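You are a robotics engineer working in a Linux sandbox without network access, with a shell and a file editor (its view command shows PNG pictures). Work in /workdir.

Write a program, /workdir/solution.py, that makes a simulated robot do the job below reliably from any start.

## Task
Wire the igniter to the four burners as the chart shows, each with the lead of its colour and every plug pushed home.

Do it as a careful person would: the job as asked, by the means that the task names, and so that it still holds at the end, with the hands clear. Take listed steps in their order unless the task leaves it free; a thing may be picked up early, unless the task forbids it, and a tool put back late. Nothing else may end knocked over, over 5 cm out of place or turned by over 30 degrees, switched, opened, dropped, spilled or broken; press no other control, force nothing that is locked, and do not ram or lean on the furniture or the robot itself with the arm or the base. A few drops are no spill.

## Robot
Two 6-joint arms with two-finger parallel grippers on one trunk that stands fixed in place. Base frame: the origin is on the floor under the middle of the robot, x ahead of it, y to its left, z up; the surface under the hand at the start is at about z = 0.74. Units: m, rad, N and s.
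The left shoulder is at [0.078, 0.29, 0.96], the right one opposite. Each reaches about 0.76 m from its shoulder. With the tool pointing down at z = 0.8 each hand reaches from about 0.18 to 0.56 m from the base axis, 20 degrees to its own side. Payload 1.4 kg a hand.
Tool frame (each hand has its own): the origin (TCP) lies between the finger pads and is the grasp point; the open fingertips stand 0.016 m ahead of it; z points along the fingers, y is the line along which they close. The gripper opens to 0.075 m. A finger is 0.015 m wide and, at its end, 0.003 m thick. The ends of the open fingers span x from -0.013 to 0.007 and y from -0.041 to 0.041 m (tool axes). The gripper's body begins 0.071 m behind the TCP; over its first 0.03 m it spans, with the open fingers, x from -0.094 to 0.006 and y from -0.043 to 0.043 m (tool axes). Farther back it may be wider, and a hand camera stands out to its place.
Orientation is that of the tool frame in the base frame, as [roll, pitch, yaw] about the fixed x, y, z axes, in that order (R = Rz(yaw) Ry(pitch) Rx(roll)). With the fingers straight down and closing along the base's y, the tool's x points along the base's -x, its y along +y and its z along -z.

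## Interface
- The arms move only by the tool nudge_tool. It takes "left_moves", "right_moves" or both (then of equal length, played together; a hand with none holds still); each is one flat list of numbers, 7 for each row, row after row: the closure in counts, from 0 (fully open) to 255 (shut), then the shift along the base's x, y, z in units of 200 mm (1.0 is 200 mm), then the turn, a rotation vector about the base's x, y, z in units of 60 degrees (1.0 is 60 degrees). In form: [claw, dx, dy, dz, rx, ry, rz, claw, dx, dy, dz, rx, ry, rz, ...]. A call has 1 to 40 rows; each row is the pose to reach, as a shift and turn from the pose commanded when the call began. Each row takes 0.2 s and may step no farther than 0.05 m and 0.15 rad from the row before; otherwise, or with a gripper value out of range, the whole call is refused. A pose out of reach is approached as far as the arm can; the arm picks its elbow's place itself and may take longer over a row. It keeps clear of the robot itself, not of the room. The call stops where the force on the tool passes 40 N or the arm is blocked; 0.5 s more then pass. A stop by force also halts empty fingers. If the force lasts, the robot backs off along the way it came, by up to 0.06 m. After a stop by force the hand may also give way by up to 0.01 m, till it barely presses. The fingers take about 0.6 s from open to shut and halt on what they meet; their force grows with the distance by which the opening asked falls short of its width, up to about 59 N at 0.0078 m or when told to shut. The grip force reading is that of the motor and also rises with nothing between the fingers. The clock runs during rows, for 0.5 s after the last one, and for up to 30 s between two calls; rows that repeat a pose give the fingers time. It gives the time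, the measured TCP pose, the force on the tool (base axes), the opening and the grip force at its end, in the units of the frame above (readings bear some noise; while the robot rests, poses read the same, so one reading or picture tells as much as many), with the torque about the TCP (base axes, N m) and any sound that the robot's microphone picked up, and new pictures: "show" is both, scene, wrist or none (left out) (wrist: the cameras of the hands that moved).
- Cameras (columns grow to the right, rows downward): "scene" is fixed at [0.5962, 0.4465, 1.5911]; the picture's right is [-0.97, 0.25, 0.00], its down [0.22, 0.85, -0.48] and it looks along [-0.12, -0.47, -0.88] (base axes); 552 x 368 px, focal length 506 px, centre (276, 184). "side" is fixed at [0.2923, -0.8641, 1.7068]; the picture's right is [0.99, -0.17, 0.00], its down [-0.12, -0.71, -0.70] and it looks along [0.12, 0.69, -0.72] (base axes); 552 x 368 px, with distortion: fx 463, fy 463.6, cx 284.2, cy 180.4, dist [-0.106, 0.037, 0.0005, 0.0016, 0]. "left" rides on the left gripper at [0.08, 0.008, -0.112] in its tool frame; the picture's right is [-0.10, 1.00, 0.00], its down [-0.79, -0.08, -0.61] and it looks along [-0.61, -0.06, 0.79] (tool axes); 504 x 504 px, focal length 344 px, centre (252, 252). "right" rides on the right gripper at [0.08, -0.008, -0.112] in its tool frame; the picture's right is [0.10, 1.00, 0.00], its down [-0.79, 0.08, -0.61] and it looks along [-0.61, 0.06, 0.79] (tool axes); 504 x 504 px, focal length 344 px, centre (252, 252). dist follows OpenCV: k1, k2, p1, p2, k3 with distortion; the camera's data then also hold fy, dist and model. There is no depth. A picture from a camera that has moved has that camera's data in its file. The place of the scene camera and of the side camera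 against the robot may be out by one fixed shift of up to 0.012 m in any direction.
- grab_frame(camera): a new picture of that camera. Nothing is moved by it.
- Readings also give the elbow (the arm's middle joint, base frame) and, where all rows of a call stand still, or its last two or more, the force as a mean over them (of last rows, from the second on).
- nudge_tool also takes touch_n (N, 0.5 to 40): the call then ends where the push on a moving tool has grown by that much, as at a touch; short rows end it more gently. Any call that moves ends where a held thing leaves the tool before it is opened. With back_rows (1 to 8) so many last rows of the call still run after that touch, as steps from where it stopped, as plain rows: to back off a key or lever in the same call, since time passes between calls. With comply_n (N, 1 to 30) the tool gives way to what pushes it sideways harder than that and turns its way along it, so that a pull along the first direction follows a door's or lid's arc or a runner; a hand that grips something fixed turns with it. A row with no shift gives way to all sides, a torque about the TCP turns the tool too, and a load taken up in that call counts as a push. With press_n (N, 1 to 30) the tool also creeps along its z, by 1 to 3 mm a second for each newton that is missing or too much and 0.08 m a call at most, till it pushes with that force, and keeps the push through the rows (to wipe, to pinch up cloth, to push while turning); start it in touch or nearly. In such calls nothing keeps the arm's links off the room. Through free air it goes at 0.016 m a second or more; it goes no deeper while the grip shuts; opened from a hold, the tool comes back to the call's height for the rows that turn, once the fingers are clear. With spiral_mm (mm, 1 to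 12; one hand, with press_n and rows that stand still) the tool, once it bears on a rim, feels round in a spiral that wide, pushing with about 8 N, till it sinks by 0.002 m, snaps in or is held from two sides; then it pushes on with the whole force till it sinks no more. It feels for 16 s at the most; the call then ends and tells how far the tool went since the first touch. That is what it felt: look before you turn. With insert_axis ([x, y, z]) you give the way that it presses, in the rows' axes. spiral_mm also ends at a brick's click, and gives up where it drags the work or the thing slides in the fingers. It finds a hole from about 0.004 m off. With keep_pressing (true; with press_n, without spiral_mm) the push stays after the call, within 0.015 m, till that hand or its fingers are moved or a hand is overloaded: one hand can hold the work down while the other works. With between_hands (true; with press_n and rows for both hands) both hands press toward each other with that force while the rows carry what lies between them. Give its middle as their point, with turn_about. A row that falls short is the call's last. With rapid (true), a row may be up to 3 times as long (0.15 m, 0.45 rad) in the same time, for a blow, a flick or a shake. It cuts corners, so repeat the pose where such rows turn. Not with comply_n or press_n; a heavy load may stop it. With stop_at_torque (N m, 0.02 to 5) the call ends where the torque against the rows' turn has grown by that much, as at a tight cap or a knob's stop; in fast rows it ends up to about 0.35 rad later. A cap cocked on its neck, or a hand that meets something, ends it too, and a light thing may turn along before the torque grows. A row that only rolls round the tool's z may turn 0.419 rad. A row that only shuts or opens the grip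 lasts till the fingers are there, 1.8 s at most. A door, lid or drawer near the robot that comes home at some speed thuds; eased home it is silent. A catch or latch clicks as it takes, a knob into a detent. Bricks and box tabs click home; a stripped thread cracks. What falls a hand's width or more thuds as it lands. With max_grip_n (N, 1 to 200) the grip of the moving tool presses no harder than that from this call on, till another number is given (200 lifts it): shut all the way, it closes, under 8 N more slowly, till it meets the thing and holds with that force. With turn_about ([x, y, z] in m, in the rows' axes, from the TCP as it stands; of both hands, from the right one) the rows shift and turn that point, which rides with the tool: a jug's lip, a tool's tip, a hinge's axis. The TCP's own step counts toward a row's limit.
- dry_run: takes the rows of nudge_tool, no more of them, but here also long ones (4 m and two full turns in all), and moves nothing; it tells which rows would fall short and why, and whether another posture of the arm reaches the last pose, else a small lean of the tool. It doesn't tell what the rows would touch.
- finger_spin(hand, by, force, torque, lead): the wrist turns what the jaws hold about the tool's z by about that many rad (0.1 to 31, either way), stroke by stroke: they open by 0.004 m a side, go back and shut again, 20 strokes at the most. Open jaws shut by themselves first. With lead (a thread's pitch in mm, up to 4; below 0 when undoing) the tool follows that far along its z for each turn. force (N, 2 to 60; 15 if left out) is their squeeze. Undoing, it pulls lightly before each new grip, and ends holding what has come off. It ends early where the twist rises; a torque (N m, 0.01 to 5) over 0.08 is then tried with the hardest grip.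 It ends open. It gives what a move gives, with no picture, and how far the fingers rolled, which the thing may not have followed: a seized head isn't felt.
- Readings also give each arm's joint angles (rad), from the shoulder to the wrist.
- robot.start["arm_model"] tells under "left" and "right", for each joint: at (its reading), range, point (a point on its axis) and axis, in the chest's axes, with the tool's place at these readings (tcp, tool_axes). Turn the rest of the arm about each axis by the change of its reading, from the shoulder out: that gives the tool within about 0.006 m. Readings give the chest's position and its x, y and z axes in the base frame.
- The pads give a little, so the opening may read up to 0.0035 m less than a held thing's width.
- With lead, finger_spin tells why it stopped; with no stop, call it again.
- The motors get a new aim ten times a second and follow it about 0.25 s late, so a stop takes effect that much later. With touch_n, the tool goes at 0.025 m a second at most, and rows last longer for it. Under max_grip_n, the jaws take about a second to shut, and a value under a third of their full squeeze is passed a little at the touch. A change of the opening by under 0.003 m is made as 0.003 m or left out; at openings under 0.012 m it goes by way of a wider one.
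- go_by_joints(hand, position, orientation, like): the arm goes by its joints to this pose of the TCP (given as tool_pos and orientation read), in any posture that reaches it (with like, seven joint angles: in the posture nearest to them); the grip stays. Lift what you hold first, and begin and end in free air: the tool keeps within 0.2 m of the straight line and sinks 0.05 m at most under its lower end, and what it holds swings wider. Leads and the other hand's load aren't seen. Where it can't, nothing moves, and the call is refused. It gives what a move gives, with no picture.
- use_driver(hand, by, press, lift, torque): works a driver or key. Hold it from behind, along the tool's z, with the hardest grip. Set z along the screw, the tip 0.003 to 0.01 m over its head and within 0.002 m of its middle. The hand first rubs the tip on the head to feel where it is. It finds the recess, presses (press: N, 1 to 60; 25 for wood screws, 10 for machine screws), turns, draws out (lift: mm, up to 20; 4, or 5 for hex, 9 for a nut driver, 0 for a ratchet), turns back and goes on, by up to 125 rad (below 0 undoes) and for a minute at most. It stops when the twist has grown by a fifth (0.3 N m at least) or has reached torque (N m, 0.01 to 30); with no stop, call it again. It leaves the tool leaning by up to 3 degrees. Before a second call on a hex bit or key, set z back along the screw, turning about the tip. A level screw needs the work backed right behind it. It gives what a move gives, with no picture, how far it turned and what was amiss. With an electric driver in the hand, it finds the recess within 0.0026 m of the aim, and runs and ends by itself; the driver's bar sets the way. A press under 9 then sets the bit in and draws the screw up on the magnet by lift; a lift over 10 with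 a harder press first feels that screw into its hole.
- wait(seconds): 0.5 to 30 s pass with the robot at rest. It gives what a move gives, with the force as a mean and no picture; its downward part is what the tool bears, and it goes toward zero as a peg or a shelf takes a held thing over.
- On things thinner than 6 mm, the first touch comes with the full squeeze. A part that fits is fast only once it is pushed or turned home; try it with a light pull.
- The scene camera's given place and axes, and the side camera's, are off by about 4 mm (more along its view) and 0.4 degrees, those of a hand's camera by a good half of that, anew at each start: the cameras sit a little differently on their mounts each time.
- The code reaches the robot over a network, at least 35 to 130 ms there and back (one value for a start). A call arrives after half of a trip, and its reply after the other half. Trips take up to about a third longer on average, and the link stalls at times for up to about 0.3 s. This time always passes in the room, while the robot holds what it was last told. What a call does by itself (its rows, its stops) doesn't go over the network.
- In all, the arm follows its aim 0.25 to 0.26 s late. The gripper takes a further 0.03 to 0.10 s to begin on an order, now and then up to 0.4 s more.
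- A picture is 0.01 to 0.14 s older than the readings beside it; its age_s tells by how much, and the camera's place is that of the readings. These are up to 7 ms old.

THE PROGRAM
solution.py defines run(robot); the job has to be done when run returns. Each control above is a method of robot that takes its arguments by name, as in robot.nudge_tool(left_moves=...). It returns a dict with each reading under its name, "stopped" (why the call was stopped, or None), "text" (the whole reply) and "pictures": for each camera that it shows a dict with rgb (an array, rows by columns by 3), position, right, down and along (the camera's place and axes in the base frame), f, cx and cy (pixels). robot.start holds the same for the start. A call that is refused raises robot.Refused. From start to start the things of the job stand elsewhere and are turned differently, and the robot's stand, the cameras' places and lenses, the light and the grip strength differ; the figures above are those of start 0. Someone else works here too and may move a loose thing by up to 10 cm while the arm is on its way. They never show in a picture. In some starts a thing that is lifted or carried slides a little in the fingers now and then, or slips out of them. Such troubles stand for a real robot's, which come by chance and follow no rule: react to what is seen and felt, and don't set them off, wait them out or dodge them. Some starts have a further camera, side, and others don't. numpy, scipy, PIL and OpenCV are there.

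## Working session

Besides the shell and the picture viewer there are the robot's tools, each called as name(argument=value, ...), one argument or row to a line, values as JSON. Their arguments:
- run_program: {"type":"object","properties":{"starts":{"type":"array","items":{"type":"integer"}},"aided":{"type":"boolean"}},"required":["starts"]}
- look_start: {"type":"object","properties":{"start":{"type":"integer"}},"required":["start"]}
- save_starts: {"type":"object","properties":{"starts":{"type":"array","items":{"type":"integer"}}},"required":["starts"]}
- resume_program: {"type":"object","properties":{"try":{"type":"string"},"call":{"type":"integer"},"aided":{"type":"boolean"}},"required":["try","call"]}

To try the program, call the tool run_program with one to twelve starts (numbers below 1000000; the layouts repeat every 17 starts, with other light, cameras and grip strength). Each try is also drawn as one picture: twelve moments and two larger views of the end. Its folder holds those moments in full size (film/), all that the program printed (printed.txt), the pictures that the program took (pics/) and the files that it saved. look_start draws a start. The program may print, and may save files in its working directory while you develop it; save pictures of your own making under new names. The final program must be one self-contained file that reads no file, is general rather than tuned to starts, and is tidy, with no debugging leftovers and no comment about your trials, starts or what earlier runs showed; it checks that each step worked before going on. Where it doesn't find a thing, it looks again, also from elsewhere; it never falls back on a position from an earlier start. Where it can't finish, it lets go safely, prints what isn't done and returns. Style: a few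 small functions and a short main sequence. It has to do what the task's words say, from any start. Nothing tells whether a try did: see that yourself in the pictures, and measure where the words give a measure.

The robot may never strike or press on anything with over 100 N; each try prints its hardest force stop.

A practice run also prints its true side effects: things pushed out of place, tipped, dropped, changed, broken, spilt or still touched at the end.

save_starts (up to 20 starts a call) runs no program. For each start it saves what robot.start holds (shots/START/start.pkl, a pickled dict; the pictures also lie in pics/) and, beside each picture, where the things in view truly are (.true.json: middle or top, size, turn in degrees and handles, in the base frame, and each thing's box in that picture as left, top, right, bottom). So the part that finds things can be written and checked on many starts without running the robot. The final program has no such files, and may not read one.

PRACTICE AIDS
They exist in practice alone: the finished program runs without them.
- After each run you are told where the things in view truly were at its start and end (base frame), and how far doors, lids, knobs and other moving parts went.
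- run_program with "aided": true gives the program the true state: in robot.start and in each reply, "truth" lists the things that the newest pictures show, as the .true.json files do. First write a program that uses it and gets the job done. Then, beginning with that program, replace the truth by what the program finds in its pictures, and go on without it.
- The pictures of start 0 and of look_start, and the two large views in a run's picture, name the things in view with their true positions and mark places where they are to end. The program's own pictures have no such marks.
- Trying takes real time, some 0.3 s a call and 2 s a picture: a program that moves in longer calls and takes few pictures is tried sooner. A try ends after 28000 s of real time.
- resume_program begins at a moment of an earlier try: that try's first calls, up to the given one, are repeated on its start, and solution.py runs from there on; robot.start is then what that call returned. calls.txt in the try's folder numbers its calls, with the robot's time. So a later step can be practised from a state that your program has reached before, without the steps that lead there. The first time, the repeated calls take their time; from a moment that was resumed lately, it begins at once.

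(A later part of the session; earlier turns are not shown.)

```bash
cd /workdir && cat harness.py dbg.py sv.py t2.py t3.py t9.py; ls runs cache
```

```text
"""Development only: records calls, replays them offline or in front of a resumed run."""
import pickle, os, sys, time, traceback, builtins, numpy as np, cv2
np.set_printoptions(suppress=True, linewidth=220, precision=4)
OUT=[None]
def log(*a):
    print(*a, file=OUT[0] or sys.stdout, flush=True)
def pack(r):
    r=dict(r)
    if r.get('pictures'):
        r['pictures']={k:{**p,'rgb':cv2.imencode('.png',p['rgb'],[cv2.IMWRITE_PNG_COMPRESSION,1])[1]} for k,p in r['pictures'].items()}
    return r
def unpack(r):
    r=dict(r)
    if r.get('pictures'):
        r['pictures']={k:{**p,'rgb':cv2.imdecode(p['rgb'],cv2.IMREAD_UNCHANGED)} for k,p in r['pictures'].items()}
    return r
def load(run):
    f=open(f'/workdir/runs/{run}/rec.pkl','rb'); L=[]
    while True:
        try: L.append(pickle.load(f))
        except EOFError: return L
class End(BaseException): pass
class Refused(Exception): pass
class Rec:
    def __init__(s, robot, past=None):
        s.robot=robot; s.past=past or []; s.n=0; s.Refused=robot.Refused if robot else Refused
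        s.f=open('rec.pkl','wb') if robot else None
        s.start=unpack(s.past[0][2]) if s.past else robot.start
        s.last=s.start; s.dump(('start',{},pack(s.start)))
    def dump(s,x):
        if s.f: pickle.dump(x,s.f); s.f.flush()
    def __getattr__(s,name):
        def call(**k):
            s.n+=1
            if s.n<len(s.past):
                r=unpack(s.past[s.n][2])
                if s.past[s.n][0]!=name: log('REPLAY MISMATCH',s.n,name,s.past[s.n][0])
            elif s.robot is None: raise End()
            else:
                try: r=getattr(s.robot,name)(**k)
                except s.robot.Refused as e:
                    log('REFUSED',e); s.n-=1; raise
            s.dump((name,k,pack(r))); s.last=r
            extra=[x for x in r['text'].split('\n') if not x.startswith(('left_','right_','chest','t:','left joints','right joints','taken','stops so far'))]
            if extra and name!='grab_frame': log(f'  [{s.n}] t={r.get("t")}',' | '.join(extra)[:330])
            return r
        return call
def run(robot, main, resume=None):
    OUT[0]=open('log.txt','w'); t=time.time()
    R=Rec(robot, load(resume[0])[:resume[1]+1] if resume else None)
    builtins.log=log; builtins.REC=R
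    try: main(R)
    except Exception:
        log(traceback.format_exc()); print(traceback.format_exc()[-600:])
    log('END calls',R.n,'t',R.last.get('t'),'real',round(time.time()-t),'cpu',round(time.process_time()))
def replay(run, main, upto=None):
    R=Rec(None, load(run)[:upto+1 if upto else None]); builtins.log=log; builtins.REC=R
    try: main(R)
    except End: pass
    return R
import cv2,numpy as np,core,pickle,builtins,os
from mont import mont
if not hasattr(builtins,'log'): builtins.log=lambda *a:None
np.set_printoptions(suppress=True, linewidth=220, precision=4)
def draw(view,pose,im=None,scale=1,col=(255,0,255)):
    im=cv2.resize(view.rgb[...,::-1],None,fx=scale,fy=scale,interpolation=cv2.INTER_CUBIC) if im is None else im
    for part in (core.BODY,np.array([[.013,0,0],[.023,0,0],[.023,0,1e-4]])):
        h=cv2.convexHull(np.float32(view.project(core.carry(pose,part))))
        cv2.polylines(im,[np.int32(((h+.5)*scale-.5)*16)],True,col,1,cv2.LINE_AA,4)
    return im
def crop(view,pose,half=50,scale=4,extra=(),text=''):
    im=draw(view,pose,None,scale)
    for p in extra: cv2.circle(im,tuple(np.int32(((view.project(p).clip(-999,999)+.5)*scale-.5)*16)),40,(0,255,255),1,cv2.LINE_AA,4)
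    c=(view.project(pose[:3,3])*scale).astype(int); h=half*scale
    im=cv2.copyMakeBorder(im,h,h,h,h,cv2.BORDER_CONSTANT); c=c.clip(0,504*scale)
    return cv2.putText(im[c[1]:c[1]+2*h,c[0]:c[0]+2*h].copy(),text,(2,12),0,.42,(0,255,255),1)
def desc(p):
    a=p[:3,0]; return f"({p[0,3]*1e3:.1f},{p[1,3]*1e3:.1f},{p[2,3]*1e3:.1f}|y{np.degrees(np.arctan2(a[1],a[0])):.0f} p{np.degrees(np.arcsin(a[2])):.0f} r{np.degrees(np.arcsin(p[2,1])):.0f})"
def cached(n):
    st,d=pickle.load(open(f'/workdir/cache/{n}.pkl','rb'))
    class Rb: start=st
    arms=[]; f=f'/workdir/cache/m{n}.pkl'; M=pickle.load(open(f,'rb')) if os.path.exists(f) else {}
    for side in('left','right'):
        a=core.Arm(Rb,side); a.all=[]
        if side in M: a.model[:19],a.mount=M[side]
        else: a.find_mount([core.View(a,st['pictures'][side])]); a.model[:13]=d[side]['model'][:13]
        for q,rgb,marks in d[side]['views']:
            a.measured=lambda q=q:q
            v=core.View(a,{**st['pictures'][side],'rgb':rgb}); a.all.append(v)
            if marks is not None and len(marks[0]): a.sightings[v]={int(np.abs(core.SOCKETS[:,1]-p[1]).argmin()):x for p,x in zip(*marks)}
        del a.measured
        if side not in M:
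            v=list(a.sightings)[-1]; a.calibrate(v,a.sightings[v]); M[side]=a.model,a.mount; pickle.dump(M,open(f,'wb'))
            for v in a.all: v.camera=a.pose(v.q)@a.mount
        arms.append(a)
    return arms
SHOWN=[]
def show(view,plug,tag):
    half=int(np.clip(.028*view.focal/core.distance(plug.pose,view.camera),30,80))
    im=crop(view,plug.pose,half,3,extra=core.SOCKETS); im=cv2.resize(im,(220,220),interpolation=cv2.INTER_AREA)
    SHOWN.append(cv2.putText(im,f'{REC.n} {tag} {plug.share:.2f}',(2,12),0,.42,(0,255,255),1))
    if REC.robot: mont(SHOWN,'dbg.png',8)
builtins.show=show; builtins.desc=desc
def truth(col,near=None):
    return [(np.round(np.array(t['centre'])*1e3).astype(int).tolist(),t['yaw'],t['tilt']) for t in REC.last.get('truth',[]) if t['name']==col+' lead plug']
builtins.truth=truth
# plan views of the surveys of a run: python sv.py run [indices]
import sys,harness,cv2,numpy as np
from mont import mont
L=harness.load(sys.argv[1]); ims=[]
for n in map(int,sys.argv[2:]):
    r=harness.unpack(L[n][2]); p=list(r['pictures'].values())[0]['rgb'][:300][::-1,::-1,::-1].copy(); ims.append(cv2.putText(p,str(n),(3,15),0,.5,(0,0,255),2))
mont(ims,'v/a.png',3)
from dbg import *
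from core import *
import json,glob,time
rows=[];ims=[]
for n in range(17):
    T={}
    for f in glob.glob(f'shots/{n}/pics/*.true.json'):
        for t in json.load(open(f))['things']:
            if t['name'].endswith('plug'): T[(t['name'].split()[0],tuple(t['centre']))]=t
    L,R=cached(n); o=np.array([.48 if L.model[0]<.505 else .53,round(L.model[1]/.05)*.05,.776])
    seen=set(); t0=time.time()
    for a in (L,R):
        v=a.all[-1]
        for c in COLOURS:
            find_plugs.dev.clear()
            for p,s in zip(find_plugs(v,c,RAIL),find_plugs.dev):
                k=min((k for k in T if k[0]==c),key=lambda k:np.linalg.norm(np.array(k[1])-o-p.pose[:3,3]))
                d=(p.pose[:3,3]-np.array(k[1])+o)*1e3; dy=(np.degrees(np.arctan2(p.pose[1,0],p.pose[0,0]))-T[k]['yaw']-90+180)%360-180
                if np.linalg.norm(d)<12: seen.add(k)
                rows.append([s,p.share,np.linalg.norm(d[:2]),abs(dy),p.pose[1,3]*a.outward,d[0],d[1]*a.outward])
                if np.linalg.norm(d)>12 or abs(dy)>8 or p.share<.6 or s<.6: ims.append(crop(v,p.pose,28,3,text=f'{n} {s:.2f} {p.share:.2f} {np.linalg.norm(d):.0f} {dy:.0f}'))
    print(n,len(seen),len(T),round(time.time()-t0,1),end=' | ')
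rows=np.array(rows); print(); print(np.percentile(rows,[0,5,50,95,100],axis=0))
mont(ims[:40],'v/a.png',8)
from dbg import *
from core import *
import time
W={0:'blue',1:'red',2:'red',3:'yellow',4:'blue',5:'white',6:'white',7:'yellow'}
for n in range(17):
    arms=cached(n); plugs=[]; t=time.time()
    for a in arms:
        for c in COLOURS: plugs+=[p for p in find_plugs(a.all[-1],c,RAIL) if p.pose[1,3]*a.outward>0]
    plugged=set(); s=''
    while plugs:
        j=plan(arms,plugs,W,plugged,[])
        if not j: s+=' STUCK '+str([desc(p.pose) for p in plugs]); break
        plugs=[p for p in plugs if p is not j.plug]
        s+=f' {j.arm.side[0].upper()}{j.plug.colour[0]}{j.socket}'+('' if j.style==PLUGGING[0] else str(j.style).replace(' ',''))
        if j.socket is None:
            sp=clear_spot(j.arm,j.plug.pose,usual_hold(j.style),[a.all[-1] for a in arms]); plugs.append(j.plug._replace(pose=sp)); s+=desc(j.plug.pose)+'>'+desc(sp)
        else: plugged.add(j.socket)
    print(n,round(time.time()-t),s,flush=True)
from dbg import *
from core import *
class A:
    slack=0;PLAY=0;mount=np.eye(4)
    def measured(s): return 0
    def pose(s,q): return np.eye(4)
ims=[]
for d in pickle.load(open('cache/close.pkl','rb')):
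    if d['tag']=='above': continue
    v=View(A(),dict(rgb=d['rgb'],f=d['f'],cx=d['c'][0]+.5,cy=d['c'][1]+.5)); v.camera=d['camera']
    p=fit_plug(v,d['colour'],d['guess'],[.003,.001,.003,.02,.05,.02] if d['tag']=='hold' else [.003,.003,.002,.1,.04,.1])
    e=np.linalg.inv(d['guess'])@p.pose
    t=max(d['truth'],key=lambda t:t['centre'][2])
    im=crop(v,p.pose,45,2,text=f"{d['n']} {d['tag']} {p.share:.2f}")
    cv2.putText(im,' '.join(f'{x*1e3:.1f}' for x in e[:3,3]),(2,160),0,.42,(0,255,255)); cv2.putText(im,f"p{np.degrees(np.arcsin(p.pose[2,0])):.1f} true {t['tilt']-90}",(2,175),0,.42,(0,255,255)); ims.append(im)
mont(ims,'v/a.png',8)
cache:
0.pkl
1.pkl
10.pkl
11.pkl
12.pkl
13.pkl
14.pkl
15.pkl
16.pkl
2.pkl
3.pkl
4.pkl
5.pkl
6.pkl
7.pkl
8.pkl
9.pkl
D.pkl
close.pkl
m0.pkl
m1.pkl
m10.pkl
m11.pkl
m12.pkl
m13.pkl
m14.pkl
m15.pkl
m16.pkl
m2.pkl
m3.pkl
m4.pkl
m5.pkl
m6.pkl
m7.pkl
m8.pkl
m9.pkl

runs:
002_start0
003_start0
003_start9
004_start0
005_start0
006_start0
007_start0
007_start26
008_start0
009_start0
010_start0
011_start0
012_start0
013_start0
014_start0
015_start0
015_start1
015_start2
015_start3
015_start4
015_start5
015_start6
015_start7
015_start8
016_start10
016_start11
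016_start12
016_start13
016_start14
016_start15
016_start16
016_start9
017_start9
018_start0
018_start9
019_start0
019_start9
```

View /workdir/start0/pics/000_scene.png

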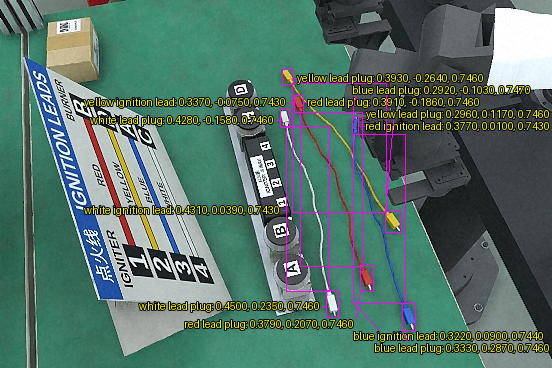

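```bash
cd /workdir && ls runs/019_start9 runs/019_start9/film; cut -c1-230 runs/019_start9/log.txt | sed -n 20,140p
```

```text
runs/019_start9:
calls.txt
dbg.png
film
film.png
log.txt
pics
printed.txt
rec.pkl
solution.py

runs/019_start9/film:
00_0s.png
01_41s.png
02_84s.png
03_133s.png
04_193s.png
05_270s.png
06_340s.png
07_471s.png
08_658s.png
09_812s.png
10_953s.png
11_1099s.png
  calibrate [2, 3, 4, 5] before 2.8 rms 0.14
  calibrate [0, 1, 2, 3, 4, 5] before 0.8 rms 0.14
  calibrate [2, 3, 4, 5] before 4.9 rms 0.49
  calibrate [1, 2, 3, 4, 5, 6, 7] before 2.3 rms 0.51
  calibrate [2, 3, 4, 5] before 7.0 rms 0.83
  calibrate [2, 3, 4, 5, 6, 7] before 2.0 rms 0.80
  calibrate [2, 3, 4, 5] before 3.2 rms 0.78
  calibrate [1, 2, 3, 4, 5, 6] before 1.0 rms 0.77
[ 0.5224  0.0017  0.7702  0.0022 -0.      0.0136  0.0025  0.023  -0.0059  0.0084  0.011  -0.0203  0.0294 -0.0007  0.0005 -0.0023 -0.0057 -0.0032 -0.0003]
chart 27 0 left {2: 'red', 1: 'red', 3: 'yellow', 7: 'yellow', 4: 'blue', 0: 'blue', 5: 'white', 6: 'white'} 0.8689555
survey y(-218,-190,-97) 1.10 y(-198,201,90) 0.95 b(-206,-252,-101) 1.04 b(-136,133,81) 0.97 r(-96,-195,-91) 0.93 r(-95,196,91) 0.92 w(-72,95,93) 1.03 w(-54,-296,-88) 0.97
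JOB right white (-53.7,-296.0,-29.5|y-88 p-0 r0) (41, 0, 0) 6
  above (-52.8,-299.3,-29.5|y-87 p0 r0) 0.97
  near (-52.9,-299.0,-29.0|y-88 p2 r-1) 0.92
  off [-0.9724  0.3487 -0.681 ]
  width 0.012
  calibrate [4, 5, 6, 7] before 2.9 rms 0.85
  hold (-0.2,0.2,1.6|y-0 p1 r-0) 0.7 w 0.0118 [([457, 113, 749], -27.0, 90), ([476, -150, 816], -91.0, 92)]
  spot [ 0.      0.7661 -0.5464]
  hold (-0.4,0.1,2.1|y-0 p4 r-0) 0.64 w 0.0118 [([461, 111, 747], -32.0, 88), ([497, -117, 776], -90.0, 91)]
  aimed (-26.9,-0.4,-0.9|y-0 p0 r-0)
  light -3.7 (-16.7,-120.3,1.4|y-0 p0 r-1) [-5.1, -0.4, 2.4]
  [55] t=132.9 heard: snap
  hard 1.2 snap [0.1, -0.3, 0.0]
  pull -0.7 None [2.7, 0.1, 0.5]
survey y(-217,-191,-97) 1.10 b(-205,-253,-101) 1.08 y(-199,201,90) 0.98 b(-136,133,81) 1.01 r(-95,-196,-91) 0.94 r(-95,195,91) 0.93 w(-70,110,56) 1.07
JOB right white (-69.5,110.1,-29.5|y56 p-0 r-0) (41, 0, 0) 5
  above (-71.9,115.0,-29.5|y54 p-0 r0) 0.98
  near (-71.9,114.9,-29.5|y54 p0 r2) 0.61
  off [-0.4053 -0.7781 -1.2563]
  width 0.0118
  calibrate [2, 3, 4, 5, 7] before 2.8 rms 0.90
  hold (-0.9,0.1,0.8|y0 p4 r-0) 0.58 w 0.0118 [([474, -87, 814], -89.0, 89), ([517, -118, 776], -90.0, 89)]
  spot [ 0.     -0.6083 -0.1739]
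  hold (-1.3,0.2,0.4|y1 p7 r-0) 0.75 w 0.0118 [([498, -61, 776], -90.0, 85), ([517, -118, 776], -90.0, 89)]
  aimed (-27.4,0.1,-1.1|y0 p-0 r-0)
  light -5.1 (-18.1,-61.7,2.7|y0 p0 r-1) [-5.8, 0.2, 1.0]
  hard -5.1 None [-2.0, -0.4, 1.7]
  pull -7.4 None [2.3, 0.9, 0.4]
  hold (-1.8,0.3,0.2|y1 p9 r-0) 0.58 w 0.0118 [([511, -60, 778], -91.0, 83), ([517, -118, 776], -90.0, 89)]
  aimed (-21.9,2.8,2.5|y-0 p1 r1)
  light -6.9 (-19.9,-61.4,4.1|y-0 p-1 r-0) [-2.5, 0.0, -0.2]
  hard -8.1 None [1.9, 0.4, 2.4]
  pull -40.5 None [-0.8, -0.4, -0.5]
  hold (-1.9,0.5,-0.1|y2 p11 r-0) 0.63 w 0.0118 [([489, -63, 776], -90.0, 77), ([517, -118, 776], -90.0, 89)]
  aimed (-27.5,0.5,2.0|y0 p0 r-0)
  light -6.1 (-19.1,-61.2,4.1|y0 p-0 r-0) [-8.0, -2.8, 0.7]
  hard -6.9 None [-4.3, -1.0, 0.8]
  pull -30.3 None [-1.2, -0.2, 0.0]
  hold (-2.0,0.5,-0.3|y2 p12 r-0) 0.71 w 0.0118 [([499, -62, 775], -91.0, 77), ([517, -118, 776], -89.0, 89)]
  aimed (-26.0,0.2,-1.8|y0 p0 r0)
  light -8.0 (-21.0,-60.4,0.7|y0 p-1 r-0) [-6.0, -0.4, 1.5]
  [100] t=249.4 stopped in row 15 (right hand): the arm was blocked; the commanded pose is now the measured one
  hard -23.0 None [-2.4, -1.1, 0.3]
  pull -10.4 None [-0.2, 0.5, -1.1]
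  hold (-1.8,0.5,-0.1|y2 p11 r-0) 0.67 w 0.0118 [([508, -61, 774], -92.0, 78), ([517, -118, 776], -89.0, 89)]
  aimed (-23.2,2.7,3.2|y0 p1 r-0)
  light -5.1 (-18.1,-60.8,4.1|y0 p-0 r-1) [-7.1, 0.2, 3.0]
  [106] t=264.8 stopped in row 13 (right hand): the arm was blocked; the commanded pose is now the measured one
  hard -6.3 None [0.1, -0.4, -3.0]
  pull -21.6 None [-0.2, -0.1, 0.5]
  hold (-3.9,0.4,-1.0|y2 p16 r-0) 0.59 w 0.0118 [([508, -64, 779], -93.0, 80), ([517, -118, 776], -89.0, 89)]
  aimed (-26.6,-2.0,1.7|y0 p0 r0)
  light -10.1 (-23.1,-64.2,1.4|y0 p-1 r-0) [-8.1, -0.6, -0.1]
  [112] t=280.8 stopped in row 14 (right hand): the arm was blocked; the commanded pose is now the measured one
  hard -29.7 None [-3.7, -2.9, 0.6]
  pull -11.8 None [0.9, -0.1, 0.9]
SETBACK the plug does not go home
survey y(-199,201,90) 1.00 b(-137,133,80) 1.03 r(-95,-195,-90) 0.95 w(-108,181,82) 0.92 r(-93,196,90) 0.78
JOB right red (-92.8,196.3,-29.5|y90 p-0 r-0) (41, -10, 0) 1
  above (-98.2,199.9,-29.5|y91 p0 r0) 0.9
  near (-97.9,198.1,-28.0|y91 p1 r4) 0.51
  off [26.7047  4.4596  4.8191]
  width 0.0
SETBACK the fingers did not close on the plug alone
survey y(-199,201,90) 1.01 b(-136,133,80) 1.04 r(-95,-195,-90) 0.88 w(-108,181,82) 0.91 r(-93,197,90) 0.79
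JOB left red (-95.3,-195.4,-29.5|y-90 p-0 r0) (41, 0, 0) 2
  above (-98.1,-199.1,-29.5|y-90 p0 r0) 0.95
  near (-98.1,-198.7,-29.2|y-90 p0 r1) 0.57
  off [-0.9671  1.3208 -0.6063]
  width 0.0118
  calibrate [0, 1, 2, 3, 4, 5] before 1.7 rms 0.66
  hold (-1.1,-0.2,0.5|y-0 p0 r0) 0.88 w 0.0118 [([439, 205, 747], 113.0, 89), ([474, 90, 815], -90.0, 92)]
  spot [ 0.     -0.0893 -0.0483]
  hold (-3.1,-0.2,1.3|y-1 p0 r1) 0.82 w 0.0118 [([439, 205, 747], 44.0, 90), ([498, 62, 776], -89.0, 91)]
  aimed (-26.6,1.6,-0.1|y0 p0 r-0)
  light -6.6 (-19.6,60.7,0.8|y-0 p-1 r0) [-6.1, 0.7, 2.2]
  [157] t=393.5 heard: snap
  hard -1.7 snap [1.0, -1.0, 1.0]
  pull -4.1 None [3.8, -1.3, 1.2]
survey y(-199,201,90) 0.97 b(-137,132,77) 0.94 w(-111,182,76) 0.96 r(-86,202,73) 0.96
JOB right white (-111.5,182.3,-29.5|y76 p-0 r0) (41, 0, 0) 5
  above (-115.5,187.2,-29.5|y77 p0 r0) 0.93
  near (-115.7,185.1,-27.9|y76 p2 r2) 0.54
  off [26.1277  4.4218  4.6014]
  width 0.0049
SETBACK the fingers did not close on the plug alone
survey y(-198,201,90) 0.99 b(-136,133,79) 0.97 w(-113,183,75) 1.01 r(-81,206,70) 0.65
JOB left blue (-136.4,132.8,-29.5|y79 p0 r0) (35, 0, -12) 0
  above (-135.6,137.2,-29.5|y77 p0 r0) 0.98
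  near (-136.6,135.1,-26.8|y77 p1 r1) 0.98
  off [-0.2794  0.3414 -0.0203]
  width 0.0123
  calibrate [0, 1] before 0.5 rms 0.65
  hold (-0.4,-0.2,0.4|y0 p6 r-0) 0.88 w 0.0118 [([475, 217, 815], -90.0, 91), ([333, -78, 746], 174.0, 90)]
  spot [ 0.     -0.1819 -0.0913]
  hold (-2.9,0.0,1.2|y1 p6 r-0) 0.84 w 0.0118 [([496, 188, 777], -90.0, 91), ([333, -78, 746], 175.0, 90)]
  aimed (-28.1,-0.6,-0.7|y0 p0 r0)
  light -5.3 (-18.3,186.8,0.7|y-0 p-0 r0) [-3.2, 0.0, 0.7]
  [200] t=501.8 heard: snap
  hard -0.3 snap [2.0, -0.2, -0.6]
  pull -1.5 None [1.2, -0.5, 0.1]
survey y(-199,201,90) 1.00 r(-81,205,47) 0.72 w(-89,125,35) 1.14
JOB right yellow (-199.0,200.7,-29.5|y90 p-0 r-0) (41, 0, 0) 3
  above (-203.3,206.3,-29.5|y90 p0 r0) 1.0
  near (-202.4,205.4,-28.7|y87 p3 r-4) 0.5
  off [26.7175  4.4619  4.2154]
  width 0.0
SETBACK the fingers did not close on the plug alone
survey y(-200,201,89) 0.96 r(-80,205,47) 0.69 w(-88,125,36) 1.15
JOB right red (-80.3,204.7,-29.5|y47 p0 r-0) (41, 0, 0) 1
```

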